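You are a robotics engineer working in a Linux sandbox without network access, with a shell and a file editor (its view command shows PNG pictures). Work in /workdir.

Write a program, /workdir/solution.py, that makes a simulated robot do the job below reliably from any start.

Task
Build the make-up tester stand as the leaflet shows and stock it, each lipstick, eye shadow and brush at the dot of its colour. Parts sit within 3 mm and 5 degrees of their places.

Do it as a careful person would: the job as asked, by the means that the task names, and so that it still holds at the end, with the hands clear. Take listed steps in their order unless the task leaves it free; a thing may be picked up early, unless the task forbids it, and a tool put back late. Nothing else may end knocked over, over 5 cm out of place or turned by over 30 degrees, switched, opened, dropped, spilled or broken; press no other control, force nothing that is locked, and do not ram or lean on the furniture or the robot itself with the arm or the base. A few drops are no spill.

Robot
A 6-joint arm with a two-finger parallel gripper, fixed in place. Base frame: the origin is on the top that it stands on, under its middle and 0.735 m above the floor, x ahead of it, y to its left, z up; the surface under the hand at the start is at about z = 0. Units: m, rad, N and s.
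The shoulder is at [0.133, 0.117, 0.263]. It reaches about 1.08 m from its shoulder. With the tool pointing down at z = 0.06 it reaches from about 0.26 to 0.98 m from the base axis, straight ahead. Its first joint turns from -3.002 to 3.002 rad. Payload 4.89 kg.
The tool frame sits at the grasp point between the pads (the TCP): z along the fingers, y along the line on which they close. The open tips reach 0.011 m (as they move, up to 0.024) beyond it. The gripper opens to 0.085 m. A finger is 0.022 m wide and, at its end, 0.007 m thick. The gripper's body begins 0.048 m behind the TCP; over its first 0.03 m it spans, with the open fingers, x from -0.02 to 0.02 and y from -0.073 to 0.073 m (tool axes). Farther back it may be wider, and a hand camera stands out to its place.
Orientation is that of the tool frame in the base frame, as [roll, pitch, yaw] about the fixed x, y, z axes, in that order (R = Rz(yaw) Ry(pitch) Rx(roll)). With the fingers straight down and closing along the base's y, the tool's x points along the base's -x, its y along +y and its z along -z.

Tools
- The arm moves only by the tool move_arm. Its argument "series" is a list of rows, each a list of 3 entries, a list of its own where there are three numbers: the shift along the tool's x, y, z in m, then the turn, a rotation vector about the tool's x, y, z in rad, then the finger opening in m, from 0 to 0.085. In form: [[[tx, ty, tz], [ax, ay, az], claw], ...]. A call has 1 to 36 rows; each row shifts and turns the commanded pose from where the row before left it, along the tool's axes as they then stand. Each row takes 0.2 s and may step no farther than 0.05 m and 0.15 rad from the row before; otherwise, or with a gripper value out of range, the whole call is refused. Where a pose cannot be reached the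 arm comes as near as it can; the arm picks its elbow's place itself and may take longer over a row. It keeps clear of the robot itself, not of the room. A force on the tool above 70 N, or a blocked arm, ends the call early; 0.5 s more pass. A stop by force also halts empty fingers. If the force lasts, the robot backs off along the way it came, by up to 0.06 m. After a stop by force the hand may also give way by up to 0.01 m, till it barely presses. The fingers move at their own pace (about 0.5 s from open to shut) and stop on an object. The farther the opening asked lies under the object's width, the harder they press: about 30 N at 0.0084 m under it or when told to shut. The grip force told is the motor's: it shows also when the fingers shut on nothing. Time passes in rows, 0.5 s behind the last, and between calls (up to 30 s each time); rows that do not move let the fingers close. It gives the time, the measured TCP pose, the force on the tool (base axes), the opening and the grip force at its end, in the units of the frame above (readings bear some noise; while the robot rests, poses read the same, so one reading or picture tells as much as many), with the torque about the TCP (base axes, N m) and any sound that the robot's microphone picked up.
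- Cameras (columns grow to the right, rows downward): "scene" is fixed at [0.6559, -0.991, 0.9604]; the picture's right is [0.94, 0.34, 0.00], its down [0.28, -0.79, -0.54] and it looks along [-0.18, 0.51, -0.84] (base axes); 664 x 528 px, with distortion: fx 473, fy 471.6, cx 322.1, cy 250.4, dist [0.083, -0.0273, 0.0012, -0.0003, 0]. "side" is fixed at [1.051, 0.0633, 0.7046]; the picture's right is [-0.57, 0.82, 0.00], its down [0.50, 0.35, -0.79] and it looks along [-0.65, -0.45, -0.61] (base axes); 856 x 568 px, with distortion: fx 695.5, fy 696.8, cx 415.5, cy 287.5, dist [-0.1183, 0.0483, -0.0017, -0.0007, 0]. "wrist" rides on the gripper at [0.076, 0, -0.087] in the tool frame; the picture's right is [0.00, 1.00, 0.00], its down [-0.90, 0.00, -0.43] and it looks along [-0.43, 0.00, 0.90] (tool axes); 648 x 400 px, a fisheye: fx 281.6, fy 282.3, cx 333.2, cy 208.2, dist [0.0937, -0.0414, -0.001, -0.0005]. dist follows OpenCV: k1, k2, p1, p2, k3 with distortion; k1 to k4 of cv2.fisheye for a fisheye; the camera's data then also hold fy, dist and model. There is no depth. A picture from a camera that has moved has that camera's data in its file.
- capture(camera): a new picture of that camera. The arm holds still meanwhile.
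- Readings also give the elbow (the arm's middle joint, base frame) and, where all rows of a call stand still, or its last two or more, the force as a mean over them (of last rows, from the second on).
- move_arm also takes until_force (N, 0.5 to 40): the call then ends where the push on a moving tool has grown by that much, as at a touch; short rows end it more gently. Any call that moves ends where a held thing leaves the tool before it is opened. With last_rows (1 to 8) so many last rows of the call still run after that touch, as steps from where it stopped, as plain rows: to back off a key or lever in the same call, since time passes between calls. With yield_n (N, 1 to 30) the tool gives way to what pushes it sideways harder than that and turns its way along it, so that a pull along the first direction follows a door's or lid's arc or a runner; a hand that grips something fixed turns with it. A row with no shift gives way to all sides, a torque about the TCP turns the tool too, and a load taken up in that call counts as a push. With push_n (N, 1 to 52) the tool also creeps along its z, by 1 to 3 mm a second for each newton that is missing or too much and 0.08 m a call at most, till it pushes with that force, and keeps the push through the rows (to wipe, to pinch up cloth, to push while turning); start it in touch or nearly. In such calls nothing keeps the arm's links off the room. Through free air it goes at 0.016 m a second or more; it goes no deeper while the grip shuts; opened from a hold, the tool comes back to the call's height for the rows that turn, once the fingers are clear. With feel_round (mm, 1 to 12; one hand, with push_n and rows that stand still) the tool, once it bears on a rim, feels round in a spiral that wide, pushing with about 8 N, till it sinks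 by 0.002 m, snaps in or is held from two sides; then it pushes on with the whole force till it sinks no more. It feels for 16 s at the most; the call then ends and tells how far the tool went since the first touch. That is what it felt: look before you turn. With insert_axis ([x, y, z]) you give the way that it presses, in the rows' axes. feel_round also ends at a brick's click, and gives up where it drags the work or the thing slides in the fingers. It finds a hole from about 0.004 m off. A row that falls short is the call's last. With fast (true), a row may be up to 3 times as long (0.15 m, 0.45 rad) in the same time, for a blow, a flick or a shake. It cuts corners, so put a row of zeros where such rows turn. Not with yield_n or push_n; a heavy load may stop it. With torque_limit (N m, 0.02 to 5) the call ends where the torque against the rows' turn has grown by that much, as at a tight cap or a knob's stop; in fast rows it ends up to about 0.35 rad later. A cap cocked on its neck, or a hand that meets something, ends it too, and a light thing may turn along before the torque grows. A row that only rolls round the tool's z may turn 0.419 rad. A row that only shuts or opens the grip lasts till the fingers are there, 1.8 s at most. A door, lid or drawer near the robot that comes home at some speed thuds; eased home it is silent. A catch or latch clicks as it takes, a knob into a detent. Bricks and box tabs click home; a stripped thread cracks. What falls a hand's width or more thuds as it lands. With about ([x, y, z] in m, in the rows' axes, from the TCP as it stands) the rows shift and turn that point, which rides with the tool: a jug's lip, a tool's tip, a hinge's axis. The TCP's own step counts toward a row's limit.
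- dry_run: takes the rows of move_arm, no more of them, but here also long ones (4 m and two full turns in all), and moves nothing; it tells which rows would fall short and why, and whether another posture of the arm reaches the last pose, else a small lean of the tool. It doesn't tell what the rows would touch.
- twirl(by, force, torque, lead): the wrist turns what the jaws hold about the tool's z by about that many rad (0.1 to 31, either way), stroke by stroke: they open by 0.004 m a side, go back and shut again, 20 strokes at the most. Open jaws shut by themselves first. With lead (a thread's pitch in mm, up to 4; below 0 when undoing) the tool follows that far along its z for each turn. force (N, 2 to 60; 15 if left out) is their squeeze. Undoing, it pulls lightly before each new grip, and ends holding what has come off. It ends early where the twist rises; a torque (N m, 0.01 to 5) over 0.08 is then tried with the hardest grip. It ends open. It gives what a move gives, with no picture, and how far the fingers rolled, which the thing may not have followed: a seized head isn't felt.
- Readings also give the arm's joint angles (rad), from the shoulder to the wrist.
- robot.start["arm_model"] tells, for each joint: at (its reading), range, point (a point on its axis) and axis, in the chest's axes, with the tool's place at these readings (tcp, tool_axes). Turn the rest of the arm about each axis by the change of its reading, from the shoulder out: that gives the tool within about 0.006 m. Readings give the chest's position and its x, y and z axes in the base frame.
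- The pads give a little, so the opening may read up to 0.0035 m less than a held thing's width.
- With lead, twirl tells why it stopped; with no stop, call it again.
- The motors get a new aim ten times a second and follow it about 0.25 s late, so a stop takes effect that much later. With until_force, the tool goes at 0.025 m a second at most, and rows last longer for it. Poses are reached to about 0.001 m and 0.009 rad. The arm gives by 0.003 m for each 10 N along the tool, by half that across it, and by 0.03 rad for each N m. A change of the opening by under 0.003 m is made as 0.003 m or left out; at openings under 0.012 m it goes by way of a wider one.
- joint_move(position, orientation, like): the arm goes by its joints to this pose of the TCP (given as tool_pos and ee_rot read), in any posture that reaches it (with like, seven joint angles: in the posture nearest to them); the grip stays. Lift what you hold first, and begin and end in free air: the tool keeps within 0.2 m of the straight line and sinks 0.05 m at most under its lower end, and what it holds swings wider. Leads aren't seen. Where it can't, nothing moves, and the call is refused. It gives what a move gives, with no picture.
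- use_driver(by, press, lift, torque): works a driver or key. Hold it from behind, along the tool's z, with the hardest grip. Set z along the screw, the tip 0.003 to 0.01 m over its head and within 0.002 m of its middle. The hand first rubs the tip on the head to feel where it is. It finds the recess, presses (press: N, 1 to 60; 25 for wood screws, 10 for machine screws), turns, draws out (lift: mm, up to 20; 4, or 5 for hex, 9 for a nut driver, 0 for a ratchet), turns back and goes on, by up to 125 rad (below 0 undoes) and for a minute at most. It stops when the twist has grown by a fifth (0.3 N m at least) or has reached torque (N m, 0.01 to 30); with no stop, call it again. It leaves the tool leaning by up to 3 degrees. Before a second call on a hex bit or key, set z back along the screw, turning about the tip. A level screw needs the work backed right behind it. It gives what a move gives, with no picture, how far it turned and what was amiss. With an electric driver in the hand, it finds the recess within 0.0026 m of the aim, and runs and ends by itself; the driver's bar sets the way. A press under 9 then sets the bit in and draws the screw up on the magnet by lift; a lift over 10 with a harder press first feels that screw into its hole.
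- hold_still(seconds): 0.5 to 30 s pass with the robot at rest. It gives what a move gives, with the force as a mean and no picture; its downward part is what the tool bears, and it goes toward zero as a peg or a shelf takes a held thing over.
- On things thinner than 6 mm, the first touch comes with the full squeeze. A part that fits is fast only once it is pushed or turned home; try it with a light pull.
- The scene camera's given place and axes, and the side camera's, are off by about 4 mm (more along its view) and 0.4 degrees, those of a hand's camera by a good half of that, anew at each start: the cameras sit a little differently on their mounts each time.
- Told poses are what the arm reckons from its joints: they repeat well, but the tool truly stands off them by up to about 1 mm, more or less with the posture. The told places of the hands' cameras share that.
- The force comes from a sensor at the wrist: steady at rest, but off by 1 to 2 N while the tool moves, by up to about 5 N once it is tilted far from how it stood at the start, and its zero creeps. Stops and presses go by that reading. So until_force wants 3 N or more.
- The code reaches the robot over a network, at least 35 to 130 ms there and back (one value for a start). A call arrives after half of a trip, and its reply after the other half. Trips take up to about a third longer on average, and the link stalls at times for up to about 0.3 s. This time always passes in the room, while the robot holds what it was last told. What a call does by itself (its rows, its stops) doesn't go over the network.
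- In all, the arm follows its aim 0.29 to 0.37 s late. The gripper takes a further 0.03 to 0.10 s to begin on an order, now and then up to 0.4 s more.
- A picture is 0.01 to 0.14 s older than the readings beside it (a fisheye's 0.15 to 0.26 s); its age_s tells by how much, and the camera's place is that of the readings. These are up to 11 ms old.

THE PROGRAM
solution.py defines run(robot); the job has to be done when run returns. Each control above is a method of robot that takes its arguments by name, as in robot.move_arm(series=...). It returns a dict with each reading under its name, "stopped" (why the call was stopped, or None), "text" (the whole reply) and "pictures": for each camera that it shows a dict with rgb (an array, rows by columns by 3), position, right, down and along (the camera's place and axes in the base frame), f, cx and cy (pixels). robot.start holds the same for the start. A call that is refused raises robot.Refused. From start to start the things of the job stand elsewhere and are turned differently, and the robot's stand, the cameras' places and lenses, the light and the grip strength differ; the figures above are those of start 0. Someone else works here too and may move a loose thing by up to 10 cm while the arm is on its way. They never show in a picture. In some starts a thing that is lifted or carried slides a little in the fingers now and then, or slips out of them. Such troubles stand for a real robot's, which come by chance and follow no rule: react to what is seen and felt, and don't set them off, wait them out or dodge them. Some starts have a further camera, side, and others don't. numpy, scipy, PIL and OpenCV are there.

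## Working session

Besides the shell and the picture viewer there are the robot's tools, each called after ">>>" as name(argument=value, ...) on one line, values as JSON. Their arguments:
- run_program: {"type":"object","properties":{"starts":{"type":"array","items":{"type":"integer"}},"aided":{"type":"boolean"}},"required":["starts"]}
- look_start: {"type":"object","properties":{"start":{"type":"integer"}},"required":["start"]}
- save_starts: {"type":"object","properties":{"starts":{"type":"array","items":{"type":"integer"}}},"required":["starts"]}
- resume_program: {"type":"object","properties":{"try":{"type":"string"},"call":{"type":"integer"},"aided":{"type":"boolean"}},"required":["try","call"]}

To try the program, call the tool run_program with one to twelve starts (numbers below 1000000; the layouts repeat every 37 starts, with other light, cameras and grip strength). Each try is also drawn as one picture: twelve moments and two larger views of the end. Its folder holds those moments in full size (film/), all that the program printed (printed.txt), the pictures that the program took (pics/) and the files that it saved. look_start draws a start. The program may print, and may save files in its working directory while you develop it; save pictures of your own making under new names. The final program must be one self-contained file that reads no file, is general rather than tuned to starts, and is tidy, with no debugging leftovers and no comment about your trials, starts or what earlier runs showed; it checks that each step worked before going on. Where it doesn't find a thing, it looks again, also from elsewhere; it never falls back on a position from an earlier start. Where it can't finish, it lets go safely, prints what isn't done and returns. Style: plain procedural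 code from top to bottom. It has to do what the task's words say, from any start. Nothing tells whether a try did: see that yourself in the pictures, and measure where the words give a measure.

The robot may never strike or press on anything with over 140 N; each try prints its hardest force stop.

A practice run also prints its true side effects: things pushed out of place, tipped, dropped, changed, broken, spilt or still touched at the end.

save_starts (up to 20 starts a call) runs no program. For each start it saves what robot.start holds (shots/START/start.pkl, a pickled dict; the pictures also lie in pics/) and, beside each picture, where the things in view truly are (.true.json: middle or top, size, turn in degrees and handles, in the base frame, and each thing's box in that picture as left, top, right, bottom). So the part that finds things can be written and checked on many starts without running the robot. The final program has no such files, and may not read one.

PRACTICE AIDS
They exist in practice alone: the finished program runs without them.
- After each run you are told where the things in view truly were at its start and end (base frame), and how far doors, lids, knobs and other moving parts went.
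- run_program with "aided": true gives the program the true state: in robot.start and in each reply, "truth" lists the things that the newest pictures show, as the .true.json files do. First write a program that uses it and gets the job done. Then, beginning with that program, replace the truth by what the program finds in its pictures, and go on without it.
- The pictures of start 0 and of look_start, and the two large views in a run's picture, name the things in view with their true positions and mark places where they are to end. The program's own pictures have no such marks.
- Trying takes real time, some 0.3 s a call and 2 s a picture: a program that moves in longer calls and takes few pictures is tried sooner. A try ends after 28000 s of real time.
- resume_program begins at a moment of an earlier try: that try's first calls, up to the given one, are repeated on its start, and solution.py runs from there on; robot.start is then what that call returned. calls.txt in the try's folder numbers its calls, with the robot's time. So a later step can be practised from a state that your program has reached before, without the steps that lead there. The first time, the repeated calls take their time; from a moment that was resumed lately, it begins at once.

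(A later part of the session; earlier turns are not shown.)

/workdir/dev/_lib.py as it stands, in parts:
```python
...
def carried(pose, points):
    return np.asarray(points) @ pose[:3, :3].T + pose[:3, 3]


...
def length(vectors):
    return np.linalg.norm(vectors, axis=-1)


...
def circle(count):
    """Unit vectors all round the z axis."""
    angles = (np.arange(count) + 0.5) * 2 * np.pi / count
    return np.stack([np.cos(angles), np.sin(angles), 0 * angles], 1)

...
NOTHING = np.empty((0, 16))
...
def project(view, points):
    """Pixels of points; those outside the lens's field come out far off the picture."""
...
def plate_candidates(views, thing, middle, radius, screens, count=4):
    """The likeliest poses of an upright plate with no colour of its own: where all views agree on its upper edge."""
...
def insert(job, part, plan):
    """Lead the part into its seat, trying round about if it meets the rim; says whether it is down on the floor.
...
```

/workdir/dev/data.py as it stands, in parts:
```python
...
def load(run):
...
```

```bash
cd /workdir; cat src/i_grip.py src/k_leaflet.py src/y_start.py src/z_run.py
```

```text
# ------------------------------------------------------------------ choosing a grip

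def rolls(wide, high):
    return [(X * i * np.pi / 2, high if i % 2 else wide) for i in range(4)]


# For each kind, in millimetres and best first: the pairs of faces (their turn, and the width between them),
# the places of the pads along x and along z, and how far the thing is drawn out of and led into a seat.
# The header is taken off its middle, so that the hand camera sees its end.
GRIPS = {"leaflet": ([(0 * Z, 3), (Z * np.pi, 3)], (0, 40, -40), (290,), 10, 10),
         "riser": (rolls(30, 28), (0, 25, -25, 50, -50), (17, 20, 25), 15, 6),
         "lipstick": ([(0 * Z, 18)], (0,), (28, 32, 24), 18, 14.5),
         "shadow": ([(0 * Z, 36)], (0,), (17,), 12, 6),
         "post": ([(0 * Z, 14), (Z * np.pi / 2, 18)], (0,), (105, 120, 85, 65), 28, 18),
         "mirror": ([(0 * Z, 4)], (0, 25, -25, 50, -50), (72, 86), 30, 117),
         "header": (rolls(23, 31), (-20, -40, -58, -75, 20, 40, 58, 75), (14, 20, 25), 18, 12),
         "brush": ([(0 * Z, 10.3)], (0,), (66, 76, 55, 86, 44), 28, 18)}


def grips(thing):
    """The ways to hold a thing, best first: their cost, the tool's pose in the thing's frame, and the width."""
    faces, alongs, heights, _, _ = GRIPS[thing.kind]
    own, found = thing.shape.blocks, []
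    tilts = np.arange(-90, 91, 7.5 if thing.kind == "brush" else 15)
    for (face, (spin, width)), x, (rank, z), depth, tilt in product(enumerate(faces), alongs, enumerate(heights),
                                                                    (9, 4, -1), tilts):
        axes = turn(Y * np.radians(tilt)) @ DOWN
        tool = pose_of((x * MM, own[0, 1], z * MM) + axes[:, 2] * (depth * MM - tip_reach(width * MM)), axes)
        cost = 0.3 * face + abs(x - alongs[0]) / 60 + 0.15 * rank + (9 - depth) / 10 + (tilt / 45) ** 2 + 0.1 * (tilt != 0)
        found.append((cost, pose_of(own[0, :3], turn(spin)) @ shifted(tool, -own[0, :3]), width * MM))
    hands = {w * MM: np.vstack([hand_blocks((w + 7) * MM)[:2], hand_blocks((w + 2) * MM)[2:]]) for _, w in faces}
    free = clearance(np.array([placed(tool, hands[width]) for _, tool, width in found]), own)
    return sorted([grip for grip, gap in zip(found, free) if gap > 0.002], key=lambda grip: grip[0])


def likenesses(thing):
    """The turns about its z axis that leave a thing the same."""
    return [upright(0, 0, 0, yaw) for yaw in np.arange(0, 6.28, thing.period or np.pi / 12)]


def backed(pose, distance):
    return shifted(pose, -distance * pose[:3, 2])


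def stand_off(thing, pose, tool):
    """How far the hand must back off from a grip for its finger tips to be clear of the thing."""
    local = carried(inverse(tool) @ pose, thing.points)
    return 0.025 + 0.014 - local[np.abs(local[:, 0]) < 0.02, 2].min()


def is_sensible(hand):
    """Whether the fingers point down or level, with neither of them under the other."""
    return hand[2, 2] < 0.05 and abs(hand[2, 1]) < 0.6


def best_access(job, thing, pose, tool, width, rise):
    """Of the hand poses that hold a thing at a pose with this grip, the best one: cost, likeness and opening."""
    options = [(like, pose @ like @ tool) for like in likenesses(thing)]
    options = [(like, hand) for like, hand in options if is_sensible(hand) and within_easy_reach(hand)]
    if not options:
        return None
    bottom = bottom_of(placed(pose, thing.shape.blocks))
    floor = placed(upright(*pose[:2, 3], bottom), [block(400, 400, (-20, 0))])
    ground = np.vstack([obstacles(job, [thing])] + [floor] * int(bottom < 0.01))
    options = [option for option, free in zip(options, room([o[1] for o in options], width + 0.006, ground)) if free > 0.0012]
    if not options:
        return None
    away = stand_off(thing, np.eye(4), tool)
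    ways = [[hand] + [backed(hand, away * s) for s in (0.25, 0.6, 1)] + [shifted(hand, Z * rise * s) for s in (0.5, 1)]
            for _, hand in options]
    others = [t for t in standing(job, [thing, job.base]) if not (t.done and t.kind == "riser")]
    world, choices = np.vstack([ROBOT_STAND, blocks_of(others)]), []
    for side, extra in ((0.007, 0), (0.003, 0.25)):
        free = room([p for way in ways for p in way], width + 2 * side, world).reshape(len(ways), -1).min(1)
        for (like, hand), way, gap in zip(options, ways, free):
            if gap > 0.0008:
                cost = extra + 2 * max(0, 1 - gap / 0.009) ** 2 + strain(hand) + 0.04 * effort(job.hand, hand)
                choices.append((cost, like, width + 2 * side, way))
    for cost, like, opening, way in sorted(choices, key=lambda choice: choice[0]):
        if room(way, opening, ground).min() > 0.0008:
            return cost, like, opening
    return None


def strain(pose):
    """A cost that grows as the joints near their limits."""
    joints = joints_at(pose)
    return (np.maximum(0, 1 - np.minimum(joints - JOINT_LOW, JOINT_HIGH - joints) / 0.4) ** 2).sum() * 0.5


def plan_carry(job, thing, target, lead_in):
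    """The best grip with which a thing can be both taken and set down at a target pose, or None."""
    best, likes = None, likenesses(thing)
    for cost, tool, width in grips(thing):
        if best is not None and cost > best.cost - 0.15:
            break
        if not all(any(is_sensible(pose @ like @ tool) for like in likes) for pose in (thing.pose, target)):
            continue
        take = best_access(job, thing, thing.pose, tool, width, GRIPS[thing.kind][3] * MM)
        put = take and best_access(job, thing, target, tool, width, lead_in + 0.012)
        if put:
            cost += take[0] + put[0] + sum(apart(tool, failed)[1] < 0.1 for failed in thing.failed_grips)
            if best is None or cost < best.cost:
                best = SimpleNamespace(cost=cost, grip=tool, tool=take[1] @ tool, width=width, opening=take[2],
                                       target=target, spin=put[1] @ inverse(take[1]), release=put[2], direct=False)
    return best


# ------------------------------------------------------------------ the leaflet

def in_shoulders_way(job, pose, margin=0.025):
    sweep = arm_blocks([(swing, 0, 1, 1, 1, 0) for swing in np.arange(-2.4, 1.1, 0.1)])[:, :2]
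    return clearance(sweep, placed(pose, job.leaflet.shape.blocks)).min() < margin


def look_at_leaflet(job):
    """Measure the leaflet with the hand camera; returns the views."""
    leaflet = job.leaflet
    for _ in range(3):
        views, last, leaflet.pose = views_of(job, carried(leaflet.pose, (0.1, 0, 0.12)), 0.4), leaflet.pose, None
        find_things(job, views, [leaflet], middle_of(leaflet, last), 0.3)
        if leaflet.pose is not None:
            return views
        find_from_afar(job, leaflet)
    return []


def slide_leaflet(job, choose_target):
    """Take the leaflet by its upper edge and move it, just off the table, to the pose that a function picks."""
    leaflet = job.leaflet
    for _ in range(4):
        views = look_at_leaflet(job)
        target = choose_target(job, views)
        if target is None or apart(target, leaflet.pose)[0] < 0.012:
            return
        plan = plan_carry(job, leaflet, target, 0)
        if plan is None:
            return
        grip, goal = leaflet.pose @ plan.tool, target @ plan.tool
        away, opening = stand_off(leaflet, leaflet.pose, grip), 0.03
        job.gap = opening
        if not travel(job, backed(grip, away)):
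            leaflet.failed_grips.append(plan.grip)
            continue
        if not move(job, [grip], until_force=5):
            move(job, gap=0, rest=4)
            note("leaflet gap", job.reading["finger_gap"], job.reading["wrist_force"])
            if job.reading["finger_gap"] > 0.0004:
                goal = shifted(job.hand, goal[:3, 3] - grip[:3, 3])
                stop = move(job, [shifted(job.hand, Z * 0.006), shifted(goal, Z * 0.006)], step=0.012)
                note("carried", stop, job.reading["wrist_force"], job.reading["finger_gap"])
                move(job, [shifted(job.hand, -Z * 0.006)], step=0.003)
                leaflet.pose = job.hand @ inverse(plan.tool)
        move(job, gap=opening, rest=3)
        move(job, [backed(job.hand, away)], step=0.02)


def place_aside(job, views):
    """The nearest free pose along the table at which the leaflet is out of the shoulder's sweep."""
    leaflet, pose = job.leaflet, job.leaflet.pose
    if not in_shoulders_way(job, pose, 0.018):
        return None
    along = pose[:3, 0] * np.sign(pose[:3, 0] @ (pose[:3, 3] - SHOULDER))
    back = unit(pose[:3, 1] * (1, 1, 0))
    small = [part for part in job.parts if part.kind in ("lipstick", "shadow") and part.pose is None]
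    find_things(job, views[:1], small, pose[:3, 3] + 0.3 * along, 0.15)
    world, choices = np.vstack([ROBOT_STAND, blocks_of(standing(job, [leaflet]))]), []
    for slant in (0.45, 0.8, 1.2, 0.2):
        way = [shifted(pose, (along + slant * back) * d) for d in np.arange(0.02, 0.26, 0.01)]
        last = next((i for i, station in enumerate(way) if not in_shoulders_way(job, station)), len(way) - 1)
        free = clearance(placed(way[:last + 1], leaflet.shape.blocks), world, 0.025)
        choices.append((4 * min(free.min(), 0.008) + free[-1], way[last]))
    for part in small:
        part.pose = None
    return max(choices, key=lambda choice: choice[0])[1]


def place_back(job, _):
    """The free pose that is nearest to where the leaflet stood."""
    back = unit(job.leaflet_home[:3, 1] * (1, 1, 0))
    choices = [shifted(job.leaflet_home, back * d) for d in (0.012, 0.02, 0.03, 0.04)]
    free = clearance(placed(choices, job.leaflet.shape.blocks), blocks_of(standing(job, [job.leaflet])), 0.005)
    return choices[free.argmax()]


# ------------------------------------------------------------------ the job

def start_job(robot):
    job = SimpleNamespace(robot=robot, gap=OPEN, mount=np.eye(4), load=None, hold=None,
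                          leaflet=make_leaflet(), base=make_base(), parts=make_parts(), leaflet_home=None,
                          vacated=[])
    job.riser, job.posts = job.parts[0], [part for part in job.parts if part.kind == "post"]
    job.things = [job.leaflet, job.base] + job.parts
    note_reading(job, robot.start)
    job.camera = inverse(job.hand) @ make_view(robot.start["pictures"]["wrist"]).told
    return job


def prepare(job):
    """Find the large things, make room for the arm, measure the camera and find the parts."""
    find_from_afar(job, job.leaflet)
    find_from_afar(job, job.base)
    if in_shoulders_way(job, job.leaflet.pose):
        job.leaflet_home = job.leaflet.pose
        slide_leaflet(job, place_aside)
        note("leaflet", job.leaflet_home[:3, 3], job.leaflet.pose[:3, 3])
    calibrate(job)
    survey(job, job.parts)


def order_cost(job, parts):
    """How awkward the grips are if some parts are put in in this order."""
    poses, total = [part.pose for part in parts], 0
    for part in [part for part in parts if part.pose is not None]:
        plan = plan_carry(job, part, seat_of(job, part), depth_of(part))
        total += 100 if plan is None else plan.cost ** 2
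        part.pose = seat_of(job, part)
    for part, pose in zip(parts, poses):
        part.pose = pose
    return total


def best_order(job, parts):
    """The order of the parts of one step in which they are least in each other's way."""
    return min(permutations(parts), key=lambda order: order_cost(job, order)) if 1 < len(parts) < 4 else parts


def build(job):
    """Do the leaflet's steps in their order, then look over the whole stand and mend what is amiss."""
    for _ in range(3):
        for _, step in groupby(job.parts, lambda part: part.kind):
            parts = list(step)
            for _ in range(2):
                for part in best_order(job, [part for part in parts if not part.done]):
                    note("=====", part.name)
                    put_in(job, part)
            if not all(part.done for part in parts):
                raise RuntimeError("a step of the leaflet could not be finished")
        note("===== inspection")
        views = views_of(job, carried(job.base.pose, Z * 0.05), 0.33, 3)
        measure_hosts(job, views, job.riser)
        uppermost = [part for part in job.parts if part.kind not in ("riser", "post", "mirror")]
        if all([sits(job, views, part) or check_seat(job, part, views) for part in uppermost]):
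            return


def tidy_up(job):
    """Set down what is still in the hand, return the leaflet and lift the hand clear."""
    if job.load is not None:
        set_down(job, job.load.last, job.reading["finger_gap"] + 0.012)
    if job.leaflet_home is not None:
        slide_leaflet(job, place_back)
    clear = raised(job.hand, max(0, 0.22 - lowest(job, job.hand)))
    if clear is not None:
        travel(job, clear)


def run(robot):
    job = start_job(robot)
    for steps in ((prepare, build), (tidy_up,)):
        try:
            for step in steps:
                step(job)
        except (RuntimeError, robot.Refused) as trouble:
            print("Stopped:", trouble)
    left = [part.name for part in job.parts if not part.done]
    unseen = [part.name for part in job.parts if part.done and not part.seen]
    print("Not done: " + ", ".join(left) if left else "The stand is built and stocked.")
    if unseen:
        print("Felt to be home, but not seen there: " + ", ".join(unseen))
```

```bash
cd /workdir; cat dev/edit.py dev/why.py dev/n.sh; ls runs; grep -n -E "visit|mirror" runs/016_start39/notes.txt | head -50; cat /tmp/hs.py
```

```text
def sub(path, old, new, count=1):
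    path='/workdir/'+path; s=open(path).read(); assert old in s, (path, old[:70]); open(path,'w').write(s.replace(old,new) if count==0 else s.replace(old,new,count))
def cut(path, a, b, new=''):
    path='/workdir/'+path; s=open(path).read(); i=s.index(a); j=s.index(b,i) if b else len(s); open(path,'w').write(s[:i]+new+s[j:])
from data import *
def why(job,pose,gap,but=(),load=NOTHING):
    j=joints_at(pose)
    if j is None: return 'unreach'
    hands=placed([pose],np.vstack([hand_blocks(gap),load])); arms=arm_blocks([j]); ends=np.concatenate([hands,arms[:,5:]],1)
    d={'easy':-1 if not within_easy_reach(pose) else 1,'self':clearance(ends,arms[:,:2],.04)[0]-.01,'col':clearance(ends,ROBOT_COLUMN)[0]}
    for n,b in [('table',TABLE[None]),('stand',ROBOT_STAND)]+[(t.name,blocks_of([t])) for t in standing(job,but)]+[('H'+t.name,t.holder) for t in job.parts if len(t.holder)]:
        d['h-'+n]=clearance(hands,b)[0]; d['a-'+n]=clearance(arms,b,.04)[0]-.01
    return {k:round(v*1000,1) for k,v in d.items() if v<float(os.environ.get("LIM",.003))}
def state(run,name,i=-1):
    job,D,V=load(run); e=D['log'][i]
    for t in job.things: t.pose=e['poses'][t.name]; t.last=t.pose; t.done=t.name in e['done'] and t.name!=name
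    for t in job.parts: t.holder=e['holders'][t.name]
    job.hand=e['hand']; t=[x for x in job.things if x.name==name][0]
    if t.pose is None: t.pose=[x['poses'][name] for x in D['log'] if x['poses'][name] is not None][-1]
    return job,t
if __name__=='__main__':
    job,t=state(sys.argv[1],sys.argv[2],int(sys.argv[3])); seen=set()
    for cost,tool,w in grips(t):
        tilt=round(np.degrees(np.arctan2(tool[0,2],-tool[2,2])))
        if tilt in seen or not 0<=tilt<=45: continue
        seen.add(tilt)
        for nm,p in(('take',t.pose),('put',seat_of(job,t))): print(tilt,nm,[why(job,p@l@tool,w+.006,[t]) for l in likenesses(t)])
#!/bin/bash
# condensed notes: n.sh run [from-pattern]
awk -v p="$2" 'p==""||$0~p{f=1} f' /workdir/runs/$1*/notes.txt | grep -v " sight " | sed -E 's/stopped in row [0-9]+: [a-z ;,'"'"']*/STOP /; s/([0-9]\.[0-9]{2})[0-9]+/\1/g; s/, /,/g' | cut -c1-${3:-150}
003_start0
004_start0
005_start33
006_start33
007_start15
007_start33
007_start4
008_start0
008_start1
008_start12
008_start15
008_start17
008_start24
008_start3
008_start33
008_start4
008_start5
008_start7
008_start9
009_start7
010_start0
010_start12
010_start7
011_start0
011_start7
012_start1
012_start14
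012_start15
012_start16
012_start17
012_start2
012_start3
012_start4
012_start5
012_start6
012_start8
012_start9
013_start1
013_start39
013_start41
013_start42
013_start43
013_start46
013_start50
013_start51
013_start52
013_start53
014_start1
014_start39
014_start42
014_start43
014_start50
014_start52
014_start53
015_start39
016_start39
016_start42
016_start53
016_start55
016_start56
016_start57
21:  20.3 visit [0.3973, -0.7916, 0.0]
60:  38.3 sight mirror [0.4441, -0.8043, 0.052] 0.9999 0.8606 0.3 0.3705 0.3705
61:  38.3 sight mirror [0.4441, -0.8043, 0.052] 0.9999 0.8565 0.3 0.3726 0.3726
62:  38.3 sight mirror [0.4412, -0.8009, 0.0572] 1.0 0.8565 0.3 0.2922 0.2922
63:  38.3 sight mirror [0.4391, -0.8173, 0.0571] 1.0 0.8403 0.3 0.2948 0.2948
83:  38.3 visit [0.3644, -0.2119, 0.0]
114:  58.5 sight mirror [0.3399, -0.3351, 0.0555] 1.0 0.6101 0.3 0.2837 0.2686
115:  58.5 sight mirror [0.3514, -0.335, 0.0555] 1.0 0.5981 0.3 0.2716 0.2602
116:  58.5 sight mirror [0.3681, -0.3351, 0.0554] 1.0 0.5796 0.3 0.2771 0.2709
117:  58.5 sight mirror [0.3399, -0.3351, 0.0555] 1.0 0.5731 0.3 0.2837 0.2686
120:  58.5 visit [0.5904, -0.3568, 0.0]
123:  72.2 sight mirror [0.4144, -0.3366, 0.056] 1.0 0.2269 0.3 0.2543 0.2075
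124:  72.2 sight mirror [0.3839, -0.3342, 0.0554] 1.0 0.2265 0.3 0.1955 0.1538
125:  72.2 sight mirror [0.3721, -0.3322, 0.0549] 1.0 0.226 0.3 0.1908 0.1447
126:  72.2 sight mirror [0.4214, -0.3367, 0.0561] 1.0 0.2229 0.3 0.2544 0.2099
127:  72.2 visit [0.1574, -0.3568, 0.0]
131:  83.2 visit [0.5904, -0.3568, 0.0]
134: 101.0 sight mirror [0.4328, -0.381, 0.0557] 0.9999 0.7663 0.3 0.1589 0.128
135: 101.0 sight mirror [0.4324, -0.3807, 0.0554] 1.0 0.7449 0.3 0.1468 0.1183
136: 101.0 sight mirror [0.4367, -0.3802, 0.057] 0.9998 0.743 0.3 0.1453 0.1176
137: 101.0 sight mirror [0.4526, -0.3784, 0.0547] 1.0 0.7045 0.3 0.1361 0.1116
138: 101.0 visit [0.3739, -0.2318, 0.0]
150: 114.8 sight mirror [0.3547, -0.3082, 0.0548] 0.9999 0.625 0.3 0.1064 0.0979
151: 114.8 sight mirror [0.3722, -0.3083, 0.0545] 1.0 0.6207 0.3 0.0882 0.0726
152: 114.8 sight mirror [0.3514, -0.3098, 0.0544] 0.9997 0.6025 0.3 0.1079 0.1003
153: 114.8 sight mirror [0.372, -0.3083, 0.0545] 1.0 0.5981 0.3 0.0859 0.0706
154: 114.8 visit [0.1574, -0.3568, 0.0]
158: 126.2 visit [0.1574, -0.6068, 0.0]
159: 138.6 sight mirror [0.2175, -0.7257, 0.053] 1.0 0.757 0.3 0.2373 0.212
160: 138.6 sight mirror [0.2178, -0.7235, 0.0529] 1.0 0.7447 0.3 0.2494 0.2262
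161: 138.6 sight mirror [0.2923, -0.7857, 0.055] 0.9996 0.7343 0.3 0.5761 0.5166
162: 138.6 sight mirror [0.2918, -0.7764, 0.0555] 0.9996 0.7336 0.3 0.3186 0.2928
365: 629.1 ===== mirror
366: 634.0 confirm mirror [-0.9203, 1.1144, 0.0] 0.3 0.6776 0.5195
367: 636.6 confirm mirror [-0.0123, -2.1022, -0.0001] 0.3 0.5833 0.5833
368: 636.6 confirm mirror [1.8469, 0.3986, -0.4035] 0.3 0.6822 0.5844
369: 636.6 plan mirror 0.2122 0.0 [0.0, 0.0, 101.3934] 0.018 at [294.6936, -786.6169, 3.1381] [-0.0461, 0.0022]
379: 671.3 sits? mirror [-0.0812, -0.3257, 1.3845] 0.3049 0.3 0.7429 0.4698
import glob,re,numpy as np,sys
rows=[]
for f in sorted(glob.glob('/workdir/runs/0*/notes.txt')):
    if int(f.split('/')[3][:3])<int(sys.argv[1]): continue
    Ls=open(f).read().split('\n'); name=None; cur=None
    for l in Ls:
        if '=====' in l: name=l.split('=====')[1].strip(); cur=None
        if ' lifted ' in l: cur=dict(run=f.split('/')[3],name=name,h=[],t=[]); rows.append(cur)
        if cur is None: continue
        n=[float(x) for x in re.findall(r'-?\d+\.?\d*(?:e-?\d+)?',l)]
        if ' hold ' in l: cur['h'].append(n[1:])
        if ' touch ' in l: cur['t'].append((n[1],n[4]))
R=[r for r in rows if len(r['h'])>=2 and r['t']]
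print(len(R))
for r in R:
    k,t=r['h'][:2]; fails=sum(1 for f,z in r['t'] if f==4)-1
    if fails or (abs(t[0]-k[0])>1.2 and t[6]>k[6]-.03): print(r['run'][1:],r['name'].ljust(17),'kept x%.1f y%.1f s%.2f'%(k[0],k[1],k[6]),' turned x%.1f a%.1f s%.2f'%(t[0],t[4],t[6]),'d%.2f'%(t[6]-k[6]),'fails',fails,[(int(a),round(b,1)) for a,b in r['t'][:3]])
```

```bash
cd /workdir; cat dev/data.py; ls dev; ls runs/016_start39 | head; ls runs/016_start39/pics | head -8
```

```text
from dbg import *
import time,re
L=lib(); globals().update({k:v for k,v in L.items() if not k.startswith('__')})
def nt(*a): print(*[np.round(x,3) if isinstance(x,(np.ndarray,float,np.floating)) else x for x in a])
L['note']=lambda *a:None
from fake import Fake
S8=[0,1,7,12,4,3,9,24,33,5,15]
def load(run):
    s=int(run.split('start')[1]); D=pickle.load(open(f'/workdir/runs/{run}/log.pkl','rb'))
    P=sorted(glob.glob(f'/workdir/runs/{run}/pics/*_wrist.png'))[1:]
    job=start_job(Fake(s%37,L)); job.mount=D['mount']
    job.leaflet.pose=D['poses']['leaflet']; job.base.pose=D['poses']['base']
    assert len(P)==len(D['log']),(len(P),len(D['log']))
    class Lazy(dict):
        def __missing__(s,i):
            e=D['log'][i]; p=picture(P[i]); p['position']=e.get('place',p['position']); ld=[t for t in job.things if t.name==e['load']]; s[i]=make_view(p,job.mount,placed(e['hand'],hand_blocks(e['gap'])[:-3]),e.get('held',placed(e['hand']@e['hold'],ld[0].shape.blocks) if ld else NOTHING)); s[i].file=P[i]; return s[i]
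    return job,D,Lazy()
def visits(run):
    job,D,V=load(run)
    N=[l for l in open(f'/workdir/runs/{run}/notes.txt') if ' visit ' in l]
    ts=[float(l.split()[0]) for l in N]+[1e9]; pl=[np.array(eval(l.split('visit')[1])) for l in N]
    return job,[(p,[V[i] for i,e in enumerate(D['log']) if a<e['t']<=b+0.05 and e['t']>a+0.1]) for p,a,b in zip(pl,ts,ts[1:])]
def tpose(T,name):
    n={'riser':'lipstick riser'}.get(name,name)
    if n not in T: return None
    t=T[n]; m=t.get('middle') or t.get('centre'); return np.array(m),t
if __name__=='__main__': print(list(truth(0).values())[1])
_lib.py
ba.py
ba0.pkl
bias.py
br.py
build.sh
cam.py
cb.py
cf.py
col.py
data.py
dbg.py
dims.py
dims2.py
edit.py
exp1.py
exp2.py
exp3.py
exp4.py
exp5.py
exp_common.py
fake.py
foot.py
hdr.py
hh.py
hooks.py
hv.py
leaf.pkl
leaf.py
lf.py
lib0.py
ls.py
mont.py
n.sh
np.py
plate.py
post.py
ps.py
py.py
sg.py
sh2.py
show.py
t1.py
t10.py
t11.py
t12.py
t2.py
t3.py
t4.py
t5.py
t6.py
t7.py
t8.py
t9.py
tr.py
w2.py
why.py
x0.pkl
calls.txt
film
film.png
log.pkl
notes.txt
pics
printed.txt
solution.py
000_scene.json
000_scene.png
000_side.json
000_side.png
000_wrist.json
000_wrist.png
001_scene.json
001_scene.png
```

```bash
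cd /workdir/dev; cat > /tmp/mr.py <<'E'
import sys; sys.path.insert(0,'/workdir/dev')
from data import *
for run in sys.argv[1:]:
    try: job,D,V=load(run)
    except Exception as e: print(run,'x',e); continue
    N=[l for l in open(f'/workdir/runs/{run}/notes.txt') if ' visit ' in l]
    pl=[np.array(eval(l.split('visit')[1])) for l in N]
    mi=[e['poses']['mirror'] for e in D['log'] if e['poses']['mirror'] is not None and e['load']!='mirror' and 'mirror' not in e['done']]
    if not mi: print(run,'no mirror'); continue
    true=mi[-1]; mirror=[t for t in job.parts if t.kind=='mirror'][0]
    idx=[i for i,e in enumerate(D['log']) if e['tag'].startswith('view_from_above') ]
    ts=[float(l.split()[0]) for l in N]+[1e9]
    out=[]
    for p,a,b in list(zip(pl,ts,ts[1:]))[:4]:
        ii=[i for i,e in enumerate(D['log']) if a+0.1<e['t']<=b+0.05][:3]
        if length((true[:3,3]-p)[:2])>0.3 or len(ii)<2: continue
        c=plate_candidates([V[i] for i in ii],mirror,p,0.24,NOTHING,40)
        d=[length((q[:3,3]-true[:3,3])[:2]) for s,q in c]
        r=[i for i,x in enumerate(d) if x<0.012]
        out.append((round(length((true[:3,3]-p)[:2]),2), r[:1], round(c[0][0],2), round(c[r[0]][0],2) if r else None))
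    print(run,out,flush=True)
E
timeout 550 python3 /tmp/mr.py $(ls ../runs | grep -E '^01[2346]')
```

```text
012_start1 no mirror
012_start14 no mirror
012_start15 no mirror
012_start16 no mirror
012_start17 [(np.float64(0.09), [0], np.float64(0.92), np.float64(0.92))]
012_start2 no mirror
012_start3 [(np.float64(0.11), [8], np.float64(0.71), np.float64(0.66))]
012_start4 no mirror
012_start5 no mirror
012_start6 no mirror
012_start8 [(np.float64(0.08), [0], np.float64(0.98), np.float64(0.98))]
012_start9 no mirror
013_start1 [(np.float64(0.09), [0], np.float64(0.98), np.float64(0.98))]
013_start39 [(np.float64(0.09), [], np.float64(0.87), None), (np.float64(0.01), [0], np.float64(0.95), np.float64(0.95)), (np.float64(0.0), [0], np.float64(0.93), np.float64(0.93))]
013_start41 [(np.float64(0.06), [0], np.float64(0.99), np.float64(0.99))]
013_start42 [(np.float64(0.1), [], np.float64(0.99), None), (np.float64(0.17), [], np.float64(0.26), None), (np.float64(0.0), [0], np.float64(0.91), np.float64(0.91))]
013_start43 [(np.float64(0.09), [0], np.float64(0.97), np.float64(0.97)), (np.float64(0.09), [12], np.float64(0.81), np.float64(0.78)), (np.float64(0.0), [0], np.float64(0.97), np.float64(0.97))]
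013_start46 [(np.float64(0.13), [3], np.float64(0.81), np.float64(0.8))]
013_start50 [(np.float64(0.11), [0], np.float64(0.91), np.float64(0.91))]
013_start51 [(np.float64(0.1), [0], np.float64(0.86), np.float64(0.86)), (np.float64(0.19), [], np.float64(0.54), None)]
013_start52 [(np.float64(0.1), [0], np.float64(0.76), np.float64(0.76)), (np.float64(0.12), [0], np.float64(0.95), np.float64(0.95))]
013_start53 [(np.float64(0.12), [0], np.float64(0.97), np.float64(0.97)), (np.float64(0.11), [], np.float64(0.59), None), (np.float64(0.11), [13], np.float64(0.52), np.float64(0.49))]
014_start1 [(np.float64(0.09), [0], np.float64(0.96), np.float64(0.96))]
014_start39 [(np.float64(0.11), [0], np.float64(0.88), np.float64(0.88)), (np.float64(0.11), [27], np.float64(0.55), np.float64(0.42))]
014_start42 [(np.float64(0.08), [0], np.float64(0.97), np.float64(0.97)), (np.float64(0.18), [1], np.float64(0.66), np.float64(0.65))]
014_start43 [(np.float64(0.09), [0], np.float64(0.97), np.float64(0.97))]
014_start50 [(np.float64(0.1), [0], np.float64(0.89), np.float64(0.89)), (np.float64(0.26), [], np.float64(0.54), None)]
014_start52 [(np.float64(0.11), [0], np.float64(0.88), np.float64(0.88))]
014_start53 [(np.float64(0.12), [0], np.float64(0.98), np.float64(0.98)), (np.float64(0.11), [32], np.float64(0.77), np.float64(0.54)), (np.float64(0.11), [], np.float64(0.62), None)]
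016_start39 [(np.float64(0.1), [3], np.float64(0.86), np.float64(0.84))]
016_start42 [(np.float64(0.1), [0], np.float64(0.97), np.float64(0.97))]
016_start53 [(np.float64(0.12), [0], np.float64(0.99), np.float64(0.99))]
016_start55 no mirror
016_start56 no mirror
016_start57 [(np.float64(0.09), [17], np.float64(1.0), np.float64(0.98))]
```

```bash
cd /workdir/dev; cat > /tmp/mv.py <<'E'
import sys; sys.path.insert(0,'/workdir/dev')
from data import *
rows=[]
for run in sys.argv[1:]:
    job,D,V=load(run)
    N=[l for l in open(f'/workdir/runs/{run}/notes.txt') if ' visit ' in l]
    pl=[np.array(eval(l.split('visit')[1])) for l in N]
    mi=[e['poses']['mirror'] for e in D['log'] if e['poses']['mirror'] is not None and e['load']!='mirror' and 'mirror' not in e['done']]
    true=mi[-1]; mirror=[t for t in job.parts if t.kind=='mirror'][0]
    ts=[float(l.split()[0]) for l in N]+[1e9]
    for p,a,b in list(zip(pl,ts,ts[1:]))[:4]:
        ii=[i for i,e in enumerate(D['log']) if a+0.1<e['t']<=b+0.05][:3]
        if length((true[:3,3]-p)[:2])>0.3 or len(ii)<2: continue
        c=plate_candidates([V[i] for i in ii],mirror,p,0.24,NOTHING,10)
        ims=[]
        for i in ii:
            v=V[i]; im=np.uint8(v.image).copy()
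            for s,q in c:
                px=np.int32(project(v,carried(q,[(-.077,0,.103),(.077,0,.103)])))
                cv2.circle(im,tuple(px[0].tolist()),2,(255,0,0),-1);cv2.circle(im,tuple(px[1].tolist()),2,(255,0,0),-1)
            px=np.int32(project(v,carried(true,[(-.077,0,.103),(.077,0,.103)])))
            cv2.circle(im,tuple(px[0].tolist()),3,(0,255,0),1);cv2.circle(im,tuple(px[1].tolist()),3,(0,255,0),1)
            ims.append(im)
        rows.append(np.hstack(ims)); break
cv2.imwrite('/workdir/v/a.png',np.vstack(rows)[...,::-1])
E
python3 /tmp/mv.py 016_start57 013_start42 013_start39
```

```text
Traceback (most recent call last):
  File "/tmp/mv.py", line 25, in <module>
    cv2.imwrite('/workdir/v/a.png',np.vstack(rows)[...,::-1])
                                   ~~~~~~~~~^^^^^^
ValueError: all the input array dimensions except for the concatenation axis must match exactly, but along dimension 1, the array at index 0 has size 1296 and the array at index 1 has size 1944
```

View /workdir/v/a.png

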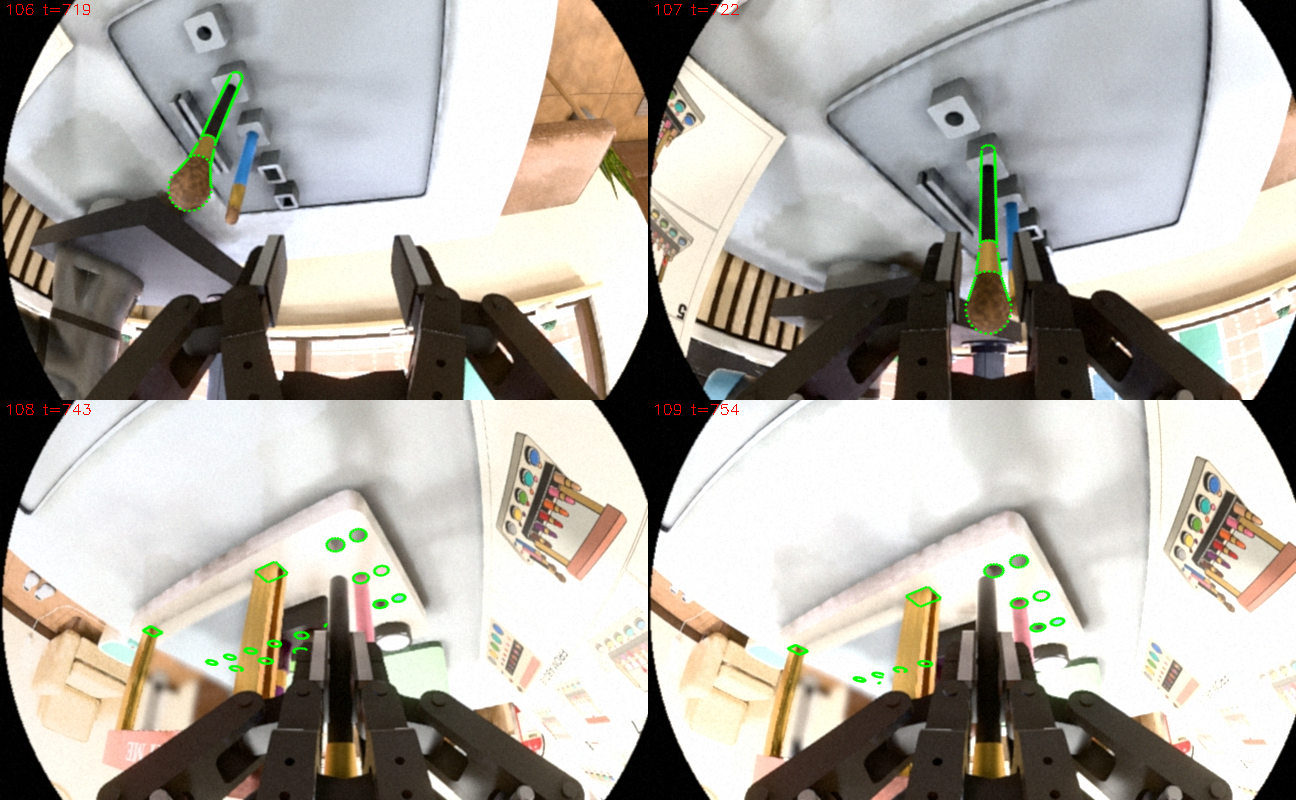

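```bash
cd /workdir/dev; sed -i 's/rows.append(np.hstack(ims)); break/rows.append(np.hstack((ims+[ims[0]*0])[:3])); break/' /tmp/mv.py; python3 /tmp/mv.py 016_start57 013_start42 013_start39
```

```text
(no output)
```

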